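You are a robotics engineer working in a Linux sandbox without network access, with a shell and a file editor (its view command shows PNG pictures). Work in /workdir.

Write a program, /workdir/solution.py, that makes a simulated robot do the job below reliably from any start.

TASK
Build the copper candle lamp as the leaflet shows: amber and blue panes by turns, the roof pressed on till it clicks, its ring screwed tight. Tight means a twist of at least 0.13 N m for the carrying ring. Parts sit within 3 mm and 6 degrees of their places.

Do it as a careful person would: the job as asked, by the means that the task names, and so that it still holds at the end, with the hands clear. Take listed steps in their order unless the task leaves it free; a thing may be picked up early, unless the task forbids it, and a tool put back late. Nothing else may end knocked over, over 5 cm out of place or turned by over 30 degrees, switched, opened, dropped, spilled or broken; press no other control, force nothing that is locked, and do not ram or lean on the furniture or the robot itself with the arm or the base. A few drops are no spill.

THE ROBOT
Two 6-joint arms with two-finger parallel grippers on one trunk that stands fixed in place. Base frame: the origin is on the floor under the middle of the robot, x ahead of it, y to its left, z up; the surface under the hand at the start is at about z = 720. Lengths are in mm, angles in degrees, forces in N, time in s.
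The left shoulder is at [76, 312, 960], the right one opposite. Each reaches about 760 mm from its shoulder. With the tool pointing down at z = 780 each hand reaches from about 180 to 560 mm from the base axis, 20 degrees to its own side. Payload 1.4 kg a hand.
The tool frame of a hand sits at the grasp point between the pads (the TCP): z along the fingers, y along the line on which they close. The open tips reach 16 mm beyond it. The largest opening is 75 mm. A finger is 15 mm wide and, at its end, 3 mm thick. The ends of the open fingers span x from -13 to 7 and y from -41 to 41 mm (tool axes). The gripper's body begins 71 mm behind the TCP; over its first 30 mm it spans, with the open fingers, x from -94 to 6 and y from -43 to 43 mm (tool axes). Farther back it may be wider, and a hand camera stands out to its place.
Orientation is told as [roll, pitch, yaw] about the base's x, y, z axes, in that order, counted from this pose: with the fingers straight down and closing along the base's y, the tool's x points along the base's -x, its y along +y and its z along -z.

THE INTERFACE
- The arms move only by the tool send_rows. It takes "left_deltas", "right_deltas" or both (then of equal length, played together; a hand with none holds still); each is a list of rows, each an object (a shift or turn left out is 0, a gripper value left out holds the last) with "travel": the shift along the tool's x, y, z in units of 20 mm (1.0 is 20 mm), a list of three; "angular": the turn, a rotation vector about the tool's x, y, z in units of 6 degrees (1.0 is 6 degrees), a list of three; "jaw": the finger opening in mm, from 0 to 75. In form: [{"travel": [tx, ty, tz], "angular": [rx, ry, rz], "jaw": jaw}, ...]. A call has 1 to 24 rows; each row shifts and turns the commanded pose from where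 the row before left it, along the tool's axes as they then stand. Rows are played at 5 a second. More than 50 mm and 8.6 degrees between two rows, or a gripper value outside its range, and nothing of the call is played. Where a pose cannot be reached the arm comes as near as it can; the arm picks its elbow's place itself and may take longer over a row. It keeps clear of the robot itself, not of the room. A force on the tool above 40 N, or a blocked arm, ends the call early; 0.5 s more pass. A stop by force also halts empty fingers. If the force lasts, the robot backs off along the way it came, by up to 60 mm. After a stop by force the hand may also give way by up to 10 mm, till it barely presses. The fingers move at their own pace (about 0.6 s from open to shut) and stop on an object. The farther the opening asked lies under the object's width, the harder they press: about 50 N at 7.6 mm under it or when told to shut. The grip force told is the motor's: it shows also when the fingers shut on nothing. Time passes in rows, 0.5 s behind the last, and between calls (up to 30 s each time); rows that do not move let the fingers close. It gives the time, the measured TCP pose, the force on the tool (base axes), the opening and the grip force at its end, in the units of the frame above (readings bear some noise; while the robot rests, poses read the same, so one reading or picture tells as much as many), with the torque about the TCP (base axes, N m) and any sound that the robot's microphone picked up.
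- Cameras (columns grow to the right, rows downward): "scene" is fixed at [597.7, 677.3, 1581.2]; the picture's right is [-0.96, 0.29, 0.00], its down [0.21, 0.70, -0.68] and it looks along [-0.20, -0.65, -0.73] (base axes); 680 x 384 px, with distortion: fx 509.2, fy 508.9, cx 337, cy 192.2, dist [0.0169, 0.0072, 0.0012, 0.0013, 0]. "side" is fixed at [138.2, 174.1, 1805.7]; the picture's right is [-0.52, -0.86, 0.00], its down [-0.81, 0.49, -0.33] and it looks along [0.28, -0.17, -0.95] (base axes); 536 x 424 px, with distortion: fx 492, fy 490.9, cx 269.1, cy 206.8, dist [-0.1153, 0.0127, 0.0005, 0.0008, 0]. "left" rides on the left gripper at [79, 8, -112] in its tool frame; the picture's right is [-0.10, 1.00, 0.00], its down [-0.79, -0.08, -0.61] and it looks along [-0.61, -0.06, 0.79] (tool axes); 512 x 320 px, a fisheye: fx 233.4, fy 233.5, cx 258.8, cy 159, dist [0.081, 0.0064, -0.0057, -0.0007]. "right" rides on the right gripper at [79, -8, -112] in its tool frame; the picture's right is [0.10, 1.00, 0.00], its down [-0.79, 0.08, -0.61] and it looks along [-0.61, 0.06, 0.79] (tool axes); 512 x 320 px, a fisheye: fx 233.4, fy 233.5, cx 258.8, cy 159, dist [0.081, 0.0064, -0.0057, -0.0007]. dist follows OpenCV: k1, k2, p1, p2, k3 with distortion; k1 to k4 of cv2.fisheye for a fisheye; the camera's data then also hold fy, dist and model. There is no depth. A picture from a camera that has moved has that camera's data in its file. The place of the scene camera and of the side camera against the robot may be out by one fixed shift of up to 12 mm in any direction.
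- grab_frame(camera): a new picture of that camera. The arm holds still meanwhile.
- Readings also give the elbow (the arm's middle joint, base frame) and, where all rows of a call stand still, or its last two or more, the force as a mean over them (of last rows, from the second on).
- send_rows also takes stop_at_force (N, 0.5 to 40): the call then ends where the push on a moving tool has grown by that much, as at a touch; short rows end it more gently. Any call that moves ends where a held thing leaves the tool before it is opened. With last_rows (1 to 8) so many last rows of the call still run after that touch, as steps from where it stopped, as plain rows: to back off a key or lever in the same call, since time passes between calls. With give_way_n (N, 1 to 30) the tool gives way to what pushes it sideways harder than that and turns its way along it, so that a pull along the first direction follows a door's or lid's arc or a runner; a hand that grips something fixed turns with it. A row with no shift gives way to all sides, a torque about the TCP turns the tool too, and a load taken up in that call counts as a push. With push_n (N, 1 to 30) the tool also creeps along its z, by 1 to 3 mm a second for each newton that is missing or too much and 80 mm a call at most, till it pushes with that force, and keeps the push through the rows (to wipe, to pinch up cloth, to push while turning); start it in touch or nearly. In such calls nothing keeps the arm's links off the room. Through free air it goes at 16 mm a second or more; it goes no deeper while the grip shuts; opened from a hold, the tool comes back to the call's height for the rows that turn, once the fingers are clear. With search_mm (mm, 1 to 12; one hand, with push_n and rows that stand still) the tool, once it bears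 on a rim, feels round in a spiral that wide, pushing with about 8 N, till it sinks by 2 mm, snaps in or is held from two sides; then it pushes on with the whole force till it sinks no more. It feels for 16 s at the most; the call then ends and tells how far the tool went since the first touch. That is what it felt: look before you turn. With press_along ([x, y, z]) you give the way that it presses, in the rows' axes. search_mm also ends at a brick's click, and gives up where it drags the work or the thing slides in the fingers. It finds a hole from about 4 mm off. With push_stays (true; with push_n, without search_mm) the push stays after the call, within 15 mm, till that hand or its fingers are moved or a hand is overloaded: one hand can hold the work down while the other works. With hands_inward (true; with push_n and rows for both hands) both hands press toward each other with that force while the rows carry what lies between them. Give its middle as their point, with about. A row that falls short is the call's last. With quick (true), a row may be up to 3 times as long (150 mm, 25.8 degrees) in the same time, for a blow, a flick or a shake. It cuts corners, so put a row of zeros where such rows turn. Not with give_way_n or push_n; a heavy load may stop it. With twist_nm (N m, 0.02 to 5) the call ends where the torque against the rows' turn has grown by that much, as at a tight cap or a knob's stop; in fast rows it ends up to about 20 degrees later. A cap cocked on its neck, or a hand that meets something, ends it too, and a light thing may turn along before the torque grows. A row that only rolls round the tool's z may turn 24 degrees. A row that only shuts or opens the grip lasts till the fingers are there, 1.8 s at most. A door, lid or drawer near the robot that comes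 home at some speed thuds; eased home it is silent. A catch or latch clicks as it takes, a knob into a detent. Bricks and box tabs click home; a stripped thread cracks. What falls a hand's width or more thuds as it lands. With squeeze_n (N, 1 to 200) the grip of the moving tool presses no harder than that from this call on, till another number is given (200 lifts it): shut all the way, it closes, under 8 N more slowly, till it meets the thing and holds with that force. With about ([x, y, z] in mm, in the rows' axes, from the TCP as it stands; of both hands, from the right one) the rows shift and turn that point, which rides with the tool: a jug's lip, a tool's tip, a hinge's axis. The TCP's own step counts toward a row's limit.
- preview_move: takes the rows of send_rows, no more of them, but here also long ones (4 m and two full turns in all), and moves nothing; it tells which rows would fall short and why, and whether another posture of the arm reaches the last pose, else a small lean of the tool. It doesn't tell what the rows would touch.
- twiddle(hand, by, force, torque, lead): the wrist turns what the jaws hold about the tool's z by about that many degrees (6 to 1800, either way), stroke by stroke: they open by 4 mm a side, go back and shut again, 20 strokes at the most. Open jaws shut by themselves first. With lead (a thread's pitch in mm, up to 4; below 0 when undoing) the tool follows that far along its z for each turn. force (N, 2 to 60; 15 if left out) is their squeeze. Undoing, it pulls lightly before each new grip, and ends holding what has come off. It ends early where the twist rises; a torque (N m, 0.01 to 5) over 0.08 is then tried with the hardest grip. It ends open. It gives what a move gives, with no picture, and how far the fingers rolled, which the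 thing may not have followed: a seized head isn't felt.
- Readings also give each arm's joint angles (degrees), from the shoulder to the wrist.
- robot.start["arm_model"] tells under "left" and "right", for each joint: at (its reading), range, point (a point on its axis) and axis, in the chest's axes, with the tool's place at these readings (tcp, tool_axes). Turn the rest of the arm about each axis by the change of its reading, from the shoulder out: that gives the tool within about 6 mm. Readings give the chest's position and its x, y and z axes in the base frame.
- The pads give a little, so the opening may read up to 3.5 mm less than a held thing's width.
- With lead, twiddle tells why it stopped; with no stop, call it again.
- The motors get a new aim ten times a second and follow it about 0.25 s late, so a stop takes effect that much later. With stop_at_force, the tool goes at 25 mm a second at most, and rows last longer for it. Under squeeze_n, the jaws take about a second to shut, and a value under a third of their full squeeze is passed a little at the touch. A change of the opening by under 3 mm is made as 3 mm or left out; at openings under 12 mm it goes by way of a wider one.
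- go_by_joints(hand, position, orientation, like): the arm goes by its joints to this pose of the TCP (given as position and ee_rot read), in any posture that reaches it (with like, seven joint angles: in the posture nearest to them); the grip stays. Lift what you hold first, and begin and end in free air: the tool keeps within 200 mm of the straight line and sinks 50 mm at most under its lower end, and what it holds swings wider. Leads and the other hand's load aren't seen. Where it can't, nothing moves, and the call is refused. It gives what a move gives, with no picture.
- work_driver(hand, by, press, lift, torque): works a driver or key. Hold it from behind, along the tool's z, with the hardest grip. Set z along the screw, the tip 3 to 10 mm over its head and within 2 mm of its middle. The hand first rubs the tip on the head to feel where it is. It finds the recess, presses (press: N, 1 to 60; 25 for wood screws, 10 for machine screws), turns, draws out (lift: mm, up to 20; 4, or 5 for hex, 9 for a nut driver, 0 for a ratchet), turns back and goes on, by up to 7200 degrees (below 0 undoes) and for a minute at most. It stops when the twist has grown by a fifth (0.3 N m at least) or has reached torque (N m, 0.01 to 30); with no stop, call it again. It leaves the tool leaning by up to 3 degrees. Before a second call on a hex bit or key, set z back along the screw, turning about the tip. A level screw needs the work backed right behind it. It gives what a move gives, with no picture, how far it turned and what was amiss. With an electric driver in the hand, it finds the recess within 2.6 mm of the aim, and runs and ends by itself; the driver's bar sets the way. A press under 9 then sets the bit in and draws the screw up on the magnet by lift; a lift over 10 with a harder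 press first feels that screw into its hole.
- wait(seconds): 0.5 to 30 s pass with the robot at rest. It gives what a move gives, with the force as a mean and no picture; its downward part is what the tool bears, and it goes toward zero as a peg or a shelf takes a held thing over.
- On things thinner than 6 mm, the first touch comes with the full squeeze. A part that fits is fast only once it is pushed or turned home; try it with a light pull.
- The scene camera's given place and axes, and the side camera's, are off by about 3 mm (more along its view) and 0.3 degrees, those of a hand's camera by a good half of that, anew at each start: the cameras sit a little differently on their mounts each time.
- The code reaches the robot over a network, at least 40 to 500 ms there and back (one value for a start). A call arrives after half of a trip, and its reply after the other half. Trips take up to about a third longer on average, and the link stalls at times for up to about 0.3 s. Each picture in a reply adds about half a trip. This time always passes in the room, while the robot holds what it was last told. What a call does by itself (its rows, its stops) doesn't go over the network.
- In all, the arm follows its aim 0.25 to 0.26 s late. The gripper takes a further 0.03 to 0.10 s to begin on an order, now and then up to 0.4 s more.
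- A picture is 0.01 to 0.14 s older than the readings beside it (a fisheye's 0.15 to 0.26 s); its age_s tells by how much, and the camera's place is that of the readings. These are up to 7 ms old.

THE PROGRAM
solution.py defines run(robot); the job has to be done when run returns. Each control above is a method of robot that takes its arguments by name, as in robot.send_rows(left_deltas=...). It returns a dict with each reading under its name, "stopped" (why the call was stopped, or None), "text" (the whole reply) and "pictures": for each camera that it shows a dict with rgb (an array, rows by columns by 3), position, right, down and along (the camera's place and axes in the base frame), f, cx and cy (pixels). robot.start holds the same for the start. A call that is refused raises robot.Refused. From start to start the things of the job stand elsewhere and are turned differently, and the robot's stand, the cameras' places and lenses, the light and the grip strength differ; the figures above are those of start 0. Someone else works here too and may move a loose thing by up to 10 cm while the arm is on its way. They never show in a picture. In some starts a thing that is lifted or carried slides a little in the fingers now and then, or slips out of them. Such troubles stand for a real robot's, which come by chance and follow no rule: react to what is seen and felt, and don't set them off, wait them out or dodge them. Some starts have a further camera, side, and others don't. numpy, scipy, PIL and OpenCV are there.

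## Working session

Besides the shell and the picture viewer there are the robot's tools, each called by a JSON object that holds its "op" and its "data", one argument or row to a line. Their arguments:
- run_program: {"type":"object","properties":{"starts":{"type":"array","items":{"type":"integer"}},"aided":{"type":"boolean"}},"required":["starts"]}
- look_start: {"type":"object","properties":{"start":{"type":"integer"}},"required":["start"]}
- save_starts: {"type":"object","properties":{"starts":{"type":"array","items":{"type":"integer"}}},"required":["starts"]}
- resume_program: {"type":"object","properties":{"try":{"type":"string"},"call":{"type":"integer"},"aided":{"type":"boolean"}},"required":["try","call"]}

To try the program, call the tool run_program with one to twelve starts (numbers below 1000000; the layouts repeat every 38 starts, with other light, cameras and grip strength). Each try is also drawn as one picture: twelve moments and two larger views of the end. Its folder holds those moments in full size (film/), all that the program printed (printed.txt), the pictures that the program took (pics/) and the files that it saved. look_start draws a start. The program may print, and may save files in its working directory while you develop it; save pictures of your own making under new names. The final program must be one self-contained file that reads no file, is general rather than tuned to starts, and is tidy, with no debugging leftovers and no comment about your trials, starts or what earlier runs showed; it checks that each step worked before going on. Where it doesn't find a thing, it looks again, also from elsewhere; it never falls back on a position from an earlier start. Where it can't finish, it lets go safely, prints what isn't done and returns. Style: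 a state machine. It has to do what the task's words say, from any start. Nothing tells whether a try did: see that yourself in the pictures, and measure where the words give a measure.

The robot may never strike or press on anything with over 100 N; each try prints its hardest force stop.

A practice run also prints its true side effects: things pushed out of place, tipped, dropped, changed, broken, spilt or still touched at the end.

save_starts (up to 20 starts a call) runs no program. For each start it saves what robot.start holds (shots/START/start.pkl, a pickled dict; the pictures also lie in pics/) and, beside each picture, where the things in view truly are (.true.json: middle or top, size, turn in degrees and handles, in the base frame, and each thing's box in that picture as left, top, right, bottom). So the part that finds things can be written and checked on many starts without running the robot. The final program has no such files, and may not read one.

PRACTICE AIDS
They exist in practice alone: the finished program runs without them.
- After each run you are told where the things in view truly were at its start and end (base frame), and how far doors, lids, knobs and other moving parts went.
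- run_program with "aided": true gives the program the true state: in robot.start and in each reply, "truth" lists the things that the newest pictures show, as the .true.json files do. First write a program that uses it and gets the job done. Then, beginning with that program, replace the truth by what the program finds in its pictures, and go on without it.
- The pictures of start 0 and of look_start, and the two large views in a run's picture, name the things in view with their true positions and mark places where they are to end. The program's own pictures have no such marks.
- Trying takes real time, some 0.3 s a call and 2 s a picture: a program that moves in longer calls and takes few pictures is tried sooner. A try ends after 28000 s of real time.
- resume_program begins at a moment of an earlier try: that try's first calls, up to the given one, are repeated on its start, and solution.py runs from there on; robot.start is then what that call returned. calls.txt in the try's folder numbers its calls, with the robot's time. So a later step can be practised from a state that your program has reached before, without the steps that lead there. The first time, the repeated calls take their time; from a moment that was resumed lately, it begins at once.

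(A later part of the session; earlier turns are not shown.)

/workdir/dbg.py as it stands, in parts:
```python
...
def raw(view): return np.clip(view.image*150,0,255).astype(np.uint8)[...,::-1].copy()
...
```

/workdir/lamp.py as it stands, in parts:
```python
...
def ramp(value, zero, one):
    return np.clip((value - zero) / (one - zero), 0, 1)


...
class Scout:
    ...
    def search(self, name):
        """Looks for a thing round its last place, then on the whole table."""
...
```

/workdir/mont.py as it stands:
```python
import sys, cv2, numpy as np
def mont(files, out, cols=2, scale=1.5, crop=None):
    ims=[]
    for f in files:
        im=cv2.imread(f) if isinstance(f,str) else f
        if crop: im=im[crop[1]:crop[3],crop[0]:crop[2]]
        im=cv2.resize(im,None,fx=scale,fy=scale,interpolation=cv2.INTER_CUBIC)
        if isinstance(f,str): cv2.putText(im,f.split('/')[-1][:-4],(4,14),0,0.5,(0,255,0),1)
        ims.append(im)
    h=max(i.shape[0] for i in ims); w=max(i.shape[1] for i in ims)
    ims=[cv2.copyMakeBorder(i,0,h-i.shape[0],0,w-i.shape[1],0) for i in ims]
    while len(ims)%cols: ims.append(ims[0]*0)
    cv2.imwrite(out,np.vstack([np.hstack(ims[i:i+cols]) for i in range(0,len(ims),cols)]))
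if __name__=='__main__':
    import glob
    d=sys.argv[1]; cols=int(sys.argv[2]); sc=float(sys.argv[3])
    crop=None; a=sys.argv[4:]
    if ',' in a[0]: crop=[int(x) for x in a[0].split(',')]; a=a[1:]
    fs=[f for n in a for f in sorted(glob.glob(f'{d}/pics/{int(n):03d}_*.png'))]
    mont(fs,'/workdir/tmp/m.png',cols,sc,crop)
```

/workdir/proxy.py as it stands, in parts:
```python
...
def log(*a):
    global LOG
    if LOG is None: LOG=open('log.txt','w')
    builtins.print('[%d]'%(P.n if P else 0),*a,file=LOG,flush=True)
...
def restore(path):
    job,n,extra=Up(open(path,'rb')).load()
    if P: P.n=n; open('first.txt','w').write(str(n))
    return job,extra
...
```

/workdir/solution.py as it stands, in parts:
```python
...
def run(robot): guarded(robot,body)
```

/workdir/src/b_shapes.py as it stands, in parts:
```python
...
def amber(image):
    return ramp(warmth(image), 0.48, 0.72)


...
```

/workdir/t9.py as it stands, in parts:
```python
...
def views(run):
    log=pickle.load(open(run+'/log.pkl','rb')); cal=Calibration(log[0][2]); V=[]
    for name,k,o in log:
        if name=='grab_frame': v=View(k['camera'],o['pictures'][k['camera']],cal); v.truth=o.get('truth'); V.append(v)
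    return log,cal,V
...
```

```bash
cd /workdir && cat dev_full.py proxy.py sim1.py t48.py fn.sh lg.sh; cat tmp/ed.py
```

```text
import sys; sys.path.insert(0,'/workdir')
from proxy import *
def run(robot): guarded(robot,lambda p: Job(p).run())
from dbg import *
import traceback, builtins, os, functools, time
LOG=None; P=None; TILES=[]
def log(*a):
    global LOG
    if LOG is None: LOG=open('log.txt','w')
    builtins.print('[%d]'%(P.n if P else 0),*a,file=LOG,flush=True)
L.print=log
class Proxy:
    """counts calls, keeps replies"""
    def __init__(s,robot,first=0):
        global P; P=s
        s.r=robot; s.start=robot.start; s.Refused=robot.Refused; s.n=first; s.log=[('start',{},robot.start)]; s.truth={}
        s.note(robot.start)
    def note(s,o):
        new={}
        for t in o.get('truth') or []: new.setdefault(t['name'],[]).append(t)
        s.truth.update(new)
    def __getattr__(s,name):
        if name.startswith('__'): raise AttributeError(name)
        f=getattr(s.r,name)
        def call(**k):
            o=f(**k); s.n+=1; s.log.append((name,k,o)); s.note(o)
            if o.get('stopped'): log('  STOP',o['stopped'][:170])
            snd=[l for l in o['text'].split('\n') if 'sound' in l.lower() or 'microphone' in l.lower() or 'heard' in l.lower()]
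            if snd: log('  SOUND',snd)
            return o
        return call
    def save(s): pickle.dump(s.log,open('log.pkl','wb')); pickle.dump(TILES,open('tiles.pkl','wb'))
class Pk(pickle.Pickler):
    def persistent_id(s,o):
        if isinstance(o,Shape):
            for k,v in {**SHAPES,'roofed':ROOFED_FRAME}.items():
                if v is o: return k
        if isinstance(o,Proxy): return 'robot'
class Up(pickle.Unpickler):
    def persistent_load(s,k): return P if k=='robot' else {**SHAPES,'roofed':ROOFED_FRAME}[k]
def snapshot(job,tag,extra=None):
    rep=job.reply; job.reply={k:v for k,v in rep.items() if k!='pictures'}
    try: Pk(open('snap_%s.pkl'%tag,'wb')).dump((job,P.n,extra))
    except Exception as e: log('no snapshot',e)
    job.reply=rep
def restore(path):
    job,n,extra=Up(open(path,'rb')).load()
    if P: P.n=n; open('first.txt','w').write(str(n))
    return job,extra
NAMES={'frame':'copper frame','roof':'copper roof','holder':'candle holder','candle':'short candle','ring':'carrying ring'}
def true(name):
    t=P.truth.get(NAMES.get(name,name))
    return '%s y%s t%s'%(t[0]['centre'],t[0]['yaw'],t[0]['tilt']) if t else ''
def after(cls,name,f):
    if not hasattr(cls,name): return
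    g=getattr(cls,name)
    @functools.wraps(g)
    def w(*a,**k):
        r=g(*a,**k); f(r,*a,**k); return r
    setattr(cls,name,w)
LAST=[None]
after(Sighting,'__init__',lambda r,s,*a,**k: LAST.__setitem__(0,s))
def keep(s,text):
    if s is not None and hasattr(s,'pixels'): TILES.append((P.n,text,cv2.imencode('.png',draw(s,330,text='%d %s'%(P.n,text)))[1]))
def sighted(name):
    g=getattr(Scout,name)
    def w(sc,view,what,*a,**k):
        nm=what if isinstance(what,str) else 'held '+what.held_name
        s=None
        try: s=g(sc,view,what,*a,**k); return s
        finally:
            s=s or LAST[0]; keep(s,nm)
            log('  see',nm,'%.2f/%.2f'%(s.match,s.shown),xyz(s.pose) if isinstance(what,str) else ('grip',apply(inverse(what.pose)@s.pose,s.shape.centre).round(1),'tilt %.1f'%tilt(s.pose)),true(what) if isinstance(what,str) else '')
    setattr(Scout,name,w)
sighted('sight'); sighted('sight_held')
after(Scout,'candidates',lambda r,s,v,name,*a: log('cand',name,len(v),[(round(float(x),2),round(float(b.match),2),*map(int,b.pose[:2,3]),int(tilt(b.pose))) for x,b in r[:3]]))
after(Arm,'jaws',lambda r,a,o,*b,**k: log('  jaws',a.side,round(o),'->',r,'N',a.reading('grasp_force')))
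def truerel(name):
    f=P.truth.get('copper frame'); t=P.truth.get(NAMES.get(name,name.rsplit(' ',1)[0]))
    if not f or not t: return ''
    f=f[0]; t=min(t,key=lambda t:np.linalg.norm(np.subtract(t['centre'],f['centre'])[:2])-t['centre'][2]*('pane' in name))
    return '%s z%s t%s ft%s'%(np.subtract(t['centre'],f['centre'])[:2],t['foot_top_z'][0]-720,t['tilt'],f['tilt'])
def rel(job,arm):
    T=inverse(job.things['frame'].pose)@arm.held.pose; return T
def plantext(p):
    if p.arm is None: return 'none'
    return '%s %s %.2f meet=%s spot=%s'%(p.name,p.arm.side,p.rating,p.meeting is not None,xyz(p.spot) if p.spot is not None else None)
def before(cls,name,f):
    g=getattr(cls,name)
    @functools.wraps(g)
    def w(*a,**k):
        f(*a,**k); return g(*a,**k)
    setattr(cls,name,w)
SNAPS=[True]
def entering(name):
    def f(j):
        log('STATE',name,j.left[:1],plantext(j.plan),'t=%.0f'%j.reply.get('clock',0))
        if SNAPS[0] and P and name in ('choose','put_in','press_roof','screw','recover'): snapshot(j,'%s%d'%(name,P.n),name)
    return f
for nm in 'survey choose slide_frame move_part pick hand_over put_in press_roof screw recover withdraw report'.split(): before(Job,nm,entering(nm))
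after(Worker,'turn_ring',lambda r,w,arm,h,angle: log('  stroke',arm.side,angle,'tight',r,'ring',xyz(w.things['ring'].place),'frame',xyz(w.frame.pose),'true',true('ring'),true('frame')))
after(Arm,'twist',lambda r,a,*b,**k: log('  twist',b[1:],'gone %.1f'%r,a.reading('force'),a.reading('ft_torque')))
after(Arm,'press',lambda r,a,*b,**k: log('  press',b,k,a.reading('force'),a.job.reply.get('heard'),[l for l in a.job.reply['text'].split('\n') if 'felt' in l or 'sank' in l or 'first touch' in l][:1]))
after(Worker,'watch',lambda r,j,arm,*a,**k: log('  rel',xyz(rel(j,arm)),'F',arm.reading('force'),'lag',(arm.pose-arm.aim)[:3,3].round(1),'true',truerel(arm.held_name)))
def guarded(robot,f):
    p=Proxy(robot)
    try: f(p)
    except Exception: log(traceback.format_exc(limit=-4)); builtins.print(traceback.format_exc(limit=-1))
    p.save()
"""whole job on a kinematic stand-in with perfect sight: tests plans and routes offline"""
import sys,time,builtins
from dbg import *
from sim0 import Fake
from lay import layout
class Refused(Exception): pass
Fake.Refused=Refused
Fake.wait=lambda s,seconds: dict(s.o)
def truth_things(n):
    D=layout(n); T={}
    def std(name):
        t=D[name][0]; return shift(*t['centre'][:2],TABLE)@turn(z=t['yaw'])
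    T['frame']=std('copper frame'); T['roof']=std('copper roof'); T['holder']=std('candle holder'); T['candle']=std('short candle')
    t=D['carrying ring'][0]
    if t['tilt']>45:
        r=turn(z=t['yaw'])@RING.rests[0][0]; T['ring']=shift(*(np.array(t['centre'])-apply(r,RING.centre))[:2],TABLE)@r
    else: T['ring']=std('carrying ring')
    P={c:np.array([t['centre'][:2] for t in D[c+' pane']]) for c in ('amber','blue')}
    mid=np.vstack(list(P.values())).mean(0); best=None
    for yaw in (90,-90):
        R=shift(*mid,TABLE)@turn(z=D['blue pane'][0]['yaw']+yaw)
        e=sum(np.linalg.norm(P[k.split()[0]]-(R@s)[:2,3],axis=1).min() for k,s in RACK_SLOTS.items())
        if best is None or e<best[0]: best=(e,R)
    T['rack']=best[1]
    front=np.min([t['centre'][:2] for t in D['button peg']],0)[0]-129 if 'button peg' in D else 300
    return T,front,best[0]
def patch():
    Arm.look=lambda a: None
    Scout.sight=lambda s,v,name,turned=0: None
    Scout.sight_held=lambda *a,**k: None
    Scout.check_seated=lambda *a,**k: None
    def ros(s,v,guess,turned=0):
        p=inverse(s.things['frame'].pose)@guess; return shift(z=min(p[2,3],197))@turn(z=bearing(p[:3,0]))
    Scout.ring_on_stud=ros
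    def close_on(a,h): a.jaws(h.width); return True
    Arm.close_on=close_on
    def press(a,force,rows=2,**k):
        h=HANDLING[a.held.shape]; z=(inverse(a.job.things['frame'].pose)@a.held.pose)[2,3]
        a.glide(shift(z=h.seats[0][2,3]+1-z)@a.aim)
    Arm.press=press
    pr=Worker.press_roof
    def press_roof(w,arm,grip): w.sounds.add(CLICK); L.print('press%s%.0f'%(arm.side[0].upper(),180-tilt(grip))); pr(w,arm,grip)
    Worker.press_roof=press_roof
    tr=Worker.turn_ring
    def turn_ring(w,arm,h,angle):
        tr(w,arm,h,angle); w.total=getattr(w,'total',0)+angle; return w.total>1100
    Worker.turn_ring=turn_ring
def play(n,move=None,seed=0):
    f=Fake(n); j=Job(f); T,front,err=truth_things(n); out=[]
    rng=np.random.default_rng(seed)
    def survey(s=None):
        for a in j.arms.values(): a.park()
        for k,v in T.items(): j.things[k]=Thing(SHAPES[k],v)
        j.things.update({p:Thing(SHAPES[p],s,j.things['rack']) for p,s in RACK_SLOTS.items()})
        j.room.front=front; j.room.widen_to_things()
        if move: move(j,rng)
    j.scout.survey=survey
    L.print=lambda *a: out.append('!'+' '.join(map(str,a)))
    for nm in ('slide_frame','move_part','pick','screw'):
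        def wrapper(nm=nm,g=getattr(j,nm)):
            p=j.plan
            if nm=='screw': j.n=getattr(j,'n',0)+1
            else: out.append('%s%s%s%.2f%s'%({'pick':'','slide_frame':'SLIDE:','move_part':'MOVE:'}[nm],p.name[0]+p.name[-1],p.arm.side[0].upper(),p.rating,'*' if p.meeting else ''))
            return g()
        setattr(j,nm,wrapper)
    t=time.time(); j.run()
    builtins.print(n,'err%.0f'%err if err>12 else '',' '.join(out),'strokes',getattr(j,'n',0),'rows',f.rows,'%.0fs'%(time.time()-t),flush=True)
    return j
if __name__=='__main__':
    patch()
    for n in (map(int,sys.argv[1:]) if sys.argv[1:] else range(38)): play(n)
from proxy import *
import sys,time
ims=[]; known={}
def outline(v,shape,T,c,r=110):
    im=raw(v)
    for p in shape.pieces:
        h=cv2.convexHull(v.pixels(apply(inverse(v.camera)@T,p)).astype(np.float32)); cv2.polylines(im,[np.round(h*8).astype(np.int32)],True,(0,255,0),1,cv2.LINE_AA,3)
    return cv2.getRectSubPix(im,(2*r,2*r),tuple(map(float,v.pixels(apply(inverse(v.camera),c)))))
for f in sorted(glob.glob('runs/033*/snap_drop*.pkl'),key=lambda f:(f.split('/')[1],int(f.split('drop')[1][:-4]))):
    job,(name,views,truth)=restore(f); run=f.split('/')[1]
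    for (r,k),T in known.items():
        if r==run: job.things[k]=Thing(SHAPES[k],T)
    ts=truth[NAMES.get(name,name.rsplit(' ',1)[0])]; th=job.things[name]; t0=time.time()
    vs=[v.without([t for k,t in job.things.items() if k not in (name,'rack')]) for v in views]
    found=propose_askew(colour_field(vs,th.shape.colour),th.shape,th.centre[:2]-130,th.centre[:2]+130,12)
    sc,T=found[0]; known[run,name]=T; c=apply(T,th.shape.centre)
    t=min(ts,key=lambda t:np.linalg.norm(t['centre']-c))
    print(run,name,len(views),np.round([s for s,_ in found[::3]],2),c.round(),'tilt %.0f'%min(tilt(T),180-tilt(T)),'side %.0f'%np.degrees(np.arcsin(T[2,1])),'| true',(t['centre']-c).round(),t['tilt'],'%.1fs'%(time.time()-t0))
    if 'pane' in name: ims+=[outline(v,th.shape,T,c) for v in views[:2]]
mont(ims,'tmp/m.png',8,0.9)
r(){ awk -F'[][]' -v a=$2 -v b=$3 '$2>=a && $2<=b' /workdir/runs/$1/log.txt | grep -E "${4:-.}" | cut -c1-${5:-200}; }
#!/bin/bash
# lg.sh [pattern] : logs of the newest run
cd /workdir/runs; n=$(ls | sort | tail -1 | cut -d_ -f1); for d in ${n}_*; do echo "== $d"; grep -E "${1:-.}" $d/log.txt | cut -c1-${2:-230}; done
def sub(path, *pairs):
    s=open('/workdir/src/'+path).read()
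    for a,b in zip(pairs[::2],pairs[1::2]):
        assert s.count(a)==1,(path,s.count(a),a)
        s=s.replace(a,b)
    open('/workdir/src/'+path,'w').write(s)
```

```bash
cd /workdir/runs && for d in 030_* 031_*; do echo "== $d"; grep -E "Setback|left the tool|leaves|Not done|built" $d/log.txt | cut -c1-130 | head -12; done
```

```text
== 030_start1
[251] Setback: the frame is not where it was
[308] Setback: the frame is not where it was
[351] Setback: the frame is not where it was
[393] Setback: the frame is not where it was
[402]   STOP stopped in row 12 (left hand): the held thing left the tool; the commanded pose is now the measured one
[402] Setback: the blue pane 2 has slipped out of the fingers
== 030_start14
[451] Setback: the ring is not turned as it was
[480] Setback: the ring is not turned as it was
[545] The lamp is built.
== 030_start3
[88] Setback: the candle is not where it was
[339] Setback: the roof does not go over the posts
[501]   STOP stopped in row 4 (left hand): the held thing left the tool; the commanded pose is now the measured one
[501] Setback: the left arm was stopped on its way
[565] The lamp is built.
== 030_start8
[167] Setback: the amber pane 1 does not run down its grooves
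[357] Setback: the roof does not click
[390] Setback: the roof does not click
[423] Setback: the roof does not click
[456] Setback: the roof does not click
[489] Setback: the roof does not click
[526] Setback: the roof does not click
[588] Setback: the ring is not where it was
[780] The lamp is built.
== 031_start11
[196]   STOP stopped in row 6 (left hand): the held thing left the tool; the commanded pose is now the measured one
[196] Setback: the amber pane 3 has slipped out of the fingers
[247] Setback: the amber pane 3 is nowhere to be seen
[298] Setback: the amber pane 3 is nowhere to be seen
== 031_start12
[67] Setback: no hand can put the candle in
[71] Setback: no hand can put the candle in
[75] Setback: no hand can put the candle in
[79] Setback: no hand can put the candle in
[83] Setback: no hand can put the candle in
[87] Setback: no hand can put the candle in
[91] Setback: no hand can put the candle in
[95] Not done: the candle is not put in; the amber pane 1 is not put in; the amber pane 2 is not put in; the amber pane 3 is not p
== 031_start16
[332]   STOP stopped in row 4 (right hand): the held thing left the tool; the commanded pose is now the measured one
[332] Setback: the ring has slipped out of the fingers
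[349] Setback: the ring is not where it was
[366] Setback: the ring is not where it was
[376] Setback: no hand can put the ring in
[380] Setback: no hand can put the ring in
[384] Setback: no hand can put the ring in
[388] Setback: no hand can put the ring in
[392] Not done: the ring is not put in; the ring is not screwed tight
== 031_start2
[110] Setback: the candle does not go into its seat
[139] Setback: the candle does not go into its seat
[166] Setback: the candle does not go into its seat
[197] Setback: the candle does not go into its seat
[224] Setback: the candle does not go into its seat
[251] Setback: the candle does not go into its seat
[276] Setback: the candle does not go into its seat
[283] Not done: the candle is not put in; the amber pane 1 is not put in; the amber pane 2 is not put in; the amber pane 3 is not 
== 031_start20
[539] The lamp is built.
== 031_start4
[70] Setback: the holder is not where it was
[98] Setback: the holder is not where it was
[128] Setback: the frame is not where it was
[139] Setback: the left arm finds no free way
[616] The lamp is built.
== 031_start5
[361] Setback: the ring is not where it was
[411] Setback: the ring is nowhere to be seen
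[462] Setback: the ring is nowhere to be seen
[512] Setback: the ring is nowhere to be seen
[563] Setback: the ring is nowhere to be seen
[616] Setback: the ring is nowhere to be seen
[668] Setback: the ring is nowhere to be seen
[672] Not done: the ring is not put in; the ring is not screwed tight
== 031_start6
[300]   STOP stopped in row 4 (right hand): the held thing left the tool; the commanded pose is now the measured one
[300] Setback: the ring has slipped out of the fingers
[510] The lamp is built.
== 031_start7
[120] Setback: the frame is not where it was
[546] The lamp is built.
== 031_start9
[276] Setback: the roof is not where it was
[525] The lamp is built.
```

```bash
cd /workdir && grep -n -A3 "^def amber\|^def blue" tmp/lamp_031.py; . ./fn.sh; r 031_start2 84 112 "see|rel|press" 190 | head -24; cat dbg.py | head -40
```

```text
275:def amber(image):
276-    return ramp(image[..., 1] - image[..., 2], -0.6, 0.6) * 2 - 1
277-
278-
279:def blue(image):
280-    return -amber(image)
281-
282-
[86]   see held candle 0.79/0.49 ('grip', array([-0.7, -0.4, 23.4]), 'tilt 0.4') 
[88]   see held candle 0.90/0.54 ('grip', array([ 1.5, -0.9, 20.5]), 'tilt 2.0') 
[88]   see frame 0.93/0.63 [398.4 -50.3 720.3 yaw 25.3 tilt 0.1] [408.0, -50.0, 780.0] y-95.0 t0
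[88]   rel [-5.2 3.0 135.8 yaw -70.2 tilt 2.0] F [-0.6, 0.8, -1.0] lag [-0.7  1.1  0.6] true [-5. -1.] z133.0 t1 ft0
[90]   see held candle 0.78/0.52 ('grip', array([ 1.5, -0.9, 20.5]), 'tilt 1.3') 
[90]   see frame 0.93/0.66 [398.0 -50.8 720.3 yaw 25.3 tilt 0.1] [408.0, -50.0, 780.0] y-95.0 t0
[90]   rel [-0.4 -0.7 135.1 yaw -70.1 tilt 1.1] F [-2.5, 3.1, -1.5] lag [-0.1  0.2  0.4] true [ 0. -2.] z132.0 t2 ft0
[92]   see frame 0.91/0.53 [397.9 -50.8 720.1 yaw 25.5 tilt 0.2] [408.0, -50.0, 780.0] y-95.0 t0
[92]   rel [0.6 -0.7 82.5 yaw -70.1 tilt 0.1] F [-0.2, -0.2, 1.2] lag [ 0.6 -0.1  3.3] true [ 2. -3.] z79.0 t3 ft0
[94]   see frame 0.90/0.49 [397.3 -51.6 719.8 yaw 25.4 tilt 0.3] [408.0, -50.0, 780.0] y-95.0 t0
[94]   rel [1.2 0.1 64.2 yaw -69.8 tilt 0.1] F [-1.8, 1.5, 0.1] lag [ 0.4 -0.1  2.9] true [ 2. -2.] z61.0 t3 ft0
[95]   press (5,) {'search_mm': 4} [-0.6, 1.0, 5.0] None ['the left tool went since the first touch: [0.0, 0.3, -0.2]']
[96]   see frame 0.87/0.44 [396.6 -51.8 719.2 yaw 25.5 tilt 0.2] [408.0, -50.0, 780.0] y-95.0 t0
[96]   rel [0.6 0.8 44.7 yaw -69.0 tilt 0.9] F [-0.6, 1.0, 5.0] lag [0. 0. 0.] true [ 2. -1.] z41.0 t2 ft0
[98]   see frame 0.88/0.47 [397.6 -52.0 720.5 yaw 25.3 tilt 0.4] [408.0, -50.0, 780.0] y-95.0 t0
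[98]   rel [0.4 1.2 53.4 yaw -69.7 tilt 0.5] F [-1.9, 1.2, -0.6] lag [ 1.1  1.1 -6.3] true [ 1. -1.] z49.0 t3 ft0
[100]   see frame 0.86/0.48 [397.4 -52.4 720.6 yaw 25.3 tilt 0.4] [408.0, -50.0, 780.0] y-95.0 t0
[100]   rel [0.6 1.2 60.2 yaw -69.8 tilt 0.5] F [0.1, -0.5, -1.1] lag [ 0.7  1.4 -6. ] true [ 1. -1.] z56.0 t3 ft0
[102]   see frame 0.88/0.48 [397.1 -52.6 720.7 yaw 25.3 tilt 0.4] [408.0, -50.0, 780.0] y-95.0 t0
[102]   rel [0.7 0.4 62.0 yaw -69.9 tilt 0.4] F [2.6, -0.4, -2.0] lag [ 0.7  1.3 -6.2] true [ 2. -2.] z58.0 t3 ft0
[103]   press (5,) {'search_mm': 4} [-3.3, 2.8, 4.5] None ['the left tool went since the first touch: [0.2, 0.4, -0.2]']
[104]   see frame 0.88/0.46 [395.6 -52.7 719.0 yaw 25.0 tilt 0.2] [408.0, -50.0, 780.0] y-95.0 t0
[104]   rel [0.3 0.5 44.5 yaw -69.0 tilt 0.5] F [-3.3, 2.8, 4.5] lag [0. 0. 0.] true [ 2. -1.] z41.0 t2 ft0
[106]   see frame 0.87/0.49 [396.5 -52.4 720.9 yaw 25.2 tilt 0.2] [408.0, -50.0, 780.0] y-95.0 t0
"""development helpers"""
import pickle, glob, json, numpy as np, cv2, lamp as L
from lamp import *
from mont import mont
np.set_printoptions(precision=2,suppress=True,linewidth=170)
def raw(view): return np.clip(view.image*150,0,255).astype(np.uint8)[...,::-1].copy()
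def draw(s,scale=3,pad=15,text=''):
    u=s.pixels; im=raw(s.view); H,W=im.shape[:2]
    x0,y0=np.clip(u.min(0)-pad,0,[W-20,H-20]).astype(int); x1,y1=np.clip(u.max(0)+pad,[x0+20,y0+20],[W,H]).astype(int)
    if scale>20: scale=scale/max(x1-x0,y1-y0)
    im=cv2.resize(im[y0:y1,x0:x1],None,fx=scale,fy=scale,interpolation=cv2.INTER_CUBIC)
    for p,w in zip(u,s.on_edge):
        q=((p-[x0,y0]+.5)*scale-.5).round().astype(int); cv2.circle(im,tuple(map(int,q)),1 if scale>2.5 else 0,(0,255,0) if w>.3 else (255,0,255),-1)
    cv2.putText(im,'%s %.2f/%.2f'%(text,s.match,s.shown),(2,12),0,.42,(0,255,255),1)
    return im
def xyz(T): return '[%.1f %.1f %.1f yaw %.1f tilt %.1f]'%(*T[:3,3],bearing(T[:3,0]),tilt(T))
```

```bash
cd /workdir && cat > t49.py <<'EOF'
from proxy import *
fs=sorted(glob.glob('runs/033*/snap_drop*.pkl'),key=lambda f:(f.split('/')[1],int(f.split('drop')[1][:-4])))
ims=[]
for f in fs:
    job,(name,views,truth)=restore(f); run=f.split('/')[1]
    if 'amber' in name and run.endswith(('9','20')):
        v=views[0]; im=v.image
        lg=np.log(im+0.03); rb=lg[...,0]-lg[...,2]; rg=lg[...,0]-lg[...,1]; gb=lg[...,1]-lg[...,2]
        g=lambda a: np.dstack([np.clip(a*255,0,255).astype(np.uint8)]*3)
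        ims+=[raw(v),g(amber(im)),g(amber(im)*ramp(gb/np.maximum(rb,0.1),0.5,0.62))]
mont(ims[:12],'tmp/m.png',3,0.7)
EOF
python3 t49.py
```

```text
(no output)
```

View /workdir/tmp/m.png

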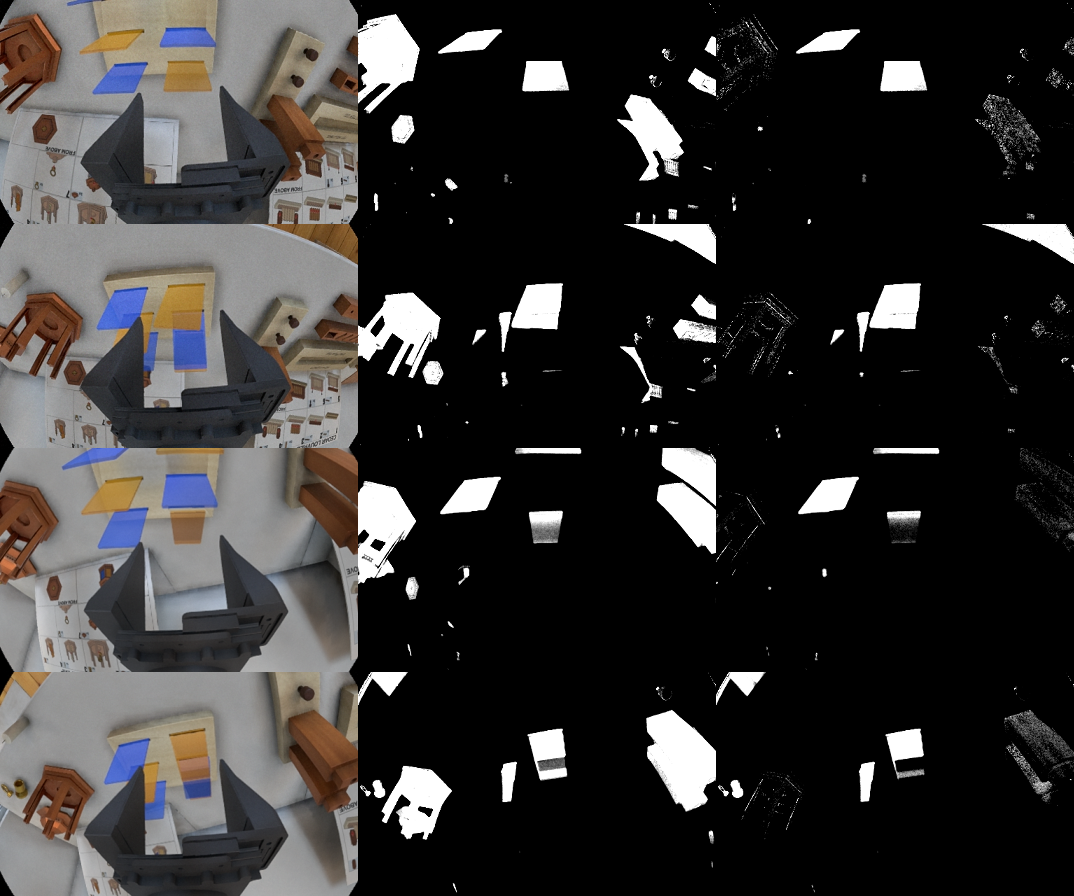

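```bash
cd /workdir && cat > t50.py <<'EOF'
import re,glob,numpy as np
for f in sorted(glob.glob('runs/03[01]_*/log.txt')):
    last=None; out=[]; lines=open(f).read().split('\n')
    for i,l in enumerate(lines):
        if 'STATE pick' in l or 'STATE hand_over' in l or 'move_part' in l: last=None
        m=re.match(r"\[(\d+)\]   see held (.*?) (\d\.\d\d)/.*array\(\[(.*?)\]\)",l)
        if m and m[2] not in('roof','ring'):
            g=np.array([float(x) for x in m[4].split(',')])
            if last is not None and np.linalg.norm(g-last)>1:
                r=next((x for x in lines[i:i+4] if ' rel ' in x),''); z=re.search(r'rel \[\S+ \S+ (\S+).* z(\S+) ',r)
                out.append('%s %s %s %s dz=%s'%(m[1],m[2][0]+m[2][-1],m[3],(g-last).round(1),'%.1f'%(float(z[1])-float(z[2])) if z else ''))
            last=g
    print(f.split('/')[1],'; '.join(out))
EOF
python3 t50.py
```

```text
030_start1 150 a2 0.90 [ 2.3  0.2 -1.2] dz=0.4; 169 a2 0.59 [-3.7  2.3  6.7] dz=-3.2; 332 b2 0.94 [0.7 0.4 3.5] dz=1.0; 341 b2 0.94 [ 0.8 -0.3 -0.8] dz=1.3
030_start14 135 a1 0.72 [-0.5 -1.4  0.7] dz=1.0; 257 b2 0.60 [-3.9  1.8  7.5] dz=-4.7; 272 b3 0.75 [ 1.4 -0.8 -1.6] dz=1.6
030_start3 157 a1 0.95 [1.2 0.6 3. ] dz=1.1; 165 a1 0.92 [ 0.9 -0.6 -0.4] dz=0.5; 228 a3 0.57 [-3.2  1.3  4.9] dz=-3.2; 249 b1 0.94 [0.6 1.  0. ] dz=0.5; 280 b2 0.65 [-3.6  1.7  8.3] dz=-6.3
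030_start8 157 a1 0.74 [ 1.4 -0.2  6.7] dz=-0.9; 172 a1 0.62 [ 1.7  0.3 -2. ] dz=-0.2; 249 b1 0.92 [ 1.5 -0.8  2.5] dz=0.5; 276 b2 0.96 [-0.7  0.7  0.7] dz=0.5
031_start11 84 ce 0.81 [ 1.4  0.7 -1.7] dz=2.3
031_start12 
031_start16 117 a1 0.95 [1.  0.2 0.1] dz=0.0; 202 b1 0.93 [2.  0.6 4.6] dz=0.7; 232 b2 0.96 [ 1.1 -0.4  0. ] dz=0.9
031_start2 88 ce 0.90 [ 2.2 -0.5 -2.9] dz=2.8; 144 ce 0.89 [-0.5  0.4 -1.2] dz=4.1
031_start20 91 ce 0.83 [2.4 0.  0.4] dz=2.1; 135 a1 0.85 [0.3 0.5 1.2] dz=-0.7; 209 b1 0.95 [0.8 0.9 0.4] dz=0.6; 240 b2 0.95 [ 3.2 -0.8 -2.3] dz=0.6
031_start4 128 hr 0.82 [ 0.7  0.9 -0.2] dz=; 183 ce 0.69 [ 2.3 -0.5  0. ] dz=2.1; 231 a1 0.81 [-0.9  1.4  0.6] dz=0.0; 327 b2 0.96 [-0.8  1.4 -0.2] dz=0.6
031_start5 127 a1 0.67 [ 0.7 -1.4 -0.7] dz=1.6; 201 b1 0.96 [ 0.  -1.4 -0.2] dz=0.6; 257 b3 0.79 [ 1.  -0.5 -0.9] dz=1.4
031_start6 59 hr 0.88 [0.9 0.  0.5] dz=-0.6; 130 a2 0.94 [0.8 0.4 4. ] dz=1.4; 183 b1 0.95 [0.9 0.5 5.7] dz=0.2; 208 b2 0.91 [ 1.6 -0.3  3. ] dz=1.0; 234 b3 0.95 [-0.4  1.8  2.8] dz=0.8
031_start7 94 ce 0.74 [ 1.7  0.2 -3.9] dz=1.8
031_start9 181 a3 0.70 [ 1.   1.  -0.2] dz=0.3; 235 b2 0.77 [ 1.1  0.3 -0.4] dz=1.5; 237 b2 0.79 [ 1.8  0.  -0.9] dz=0.7; 263 b3 0.95 [0.6 0.9 0.4] dz=1.2
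```

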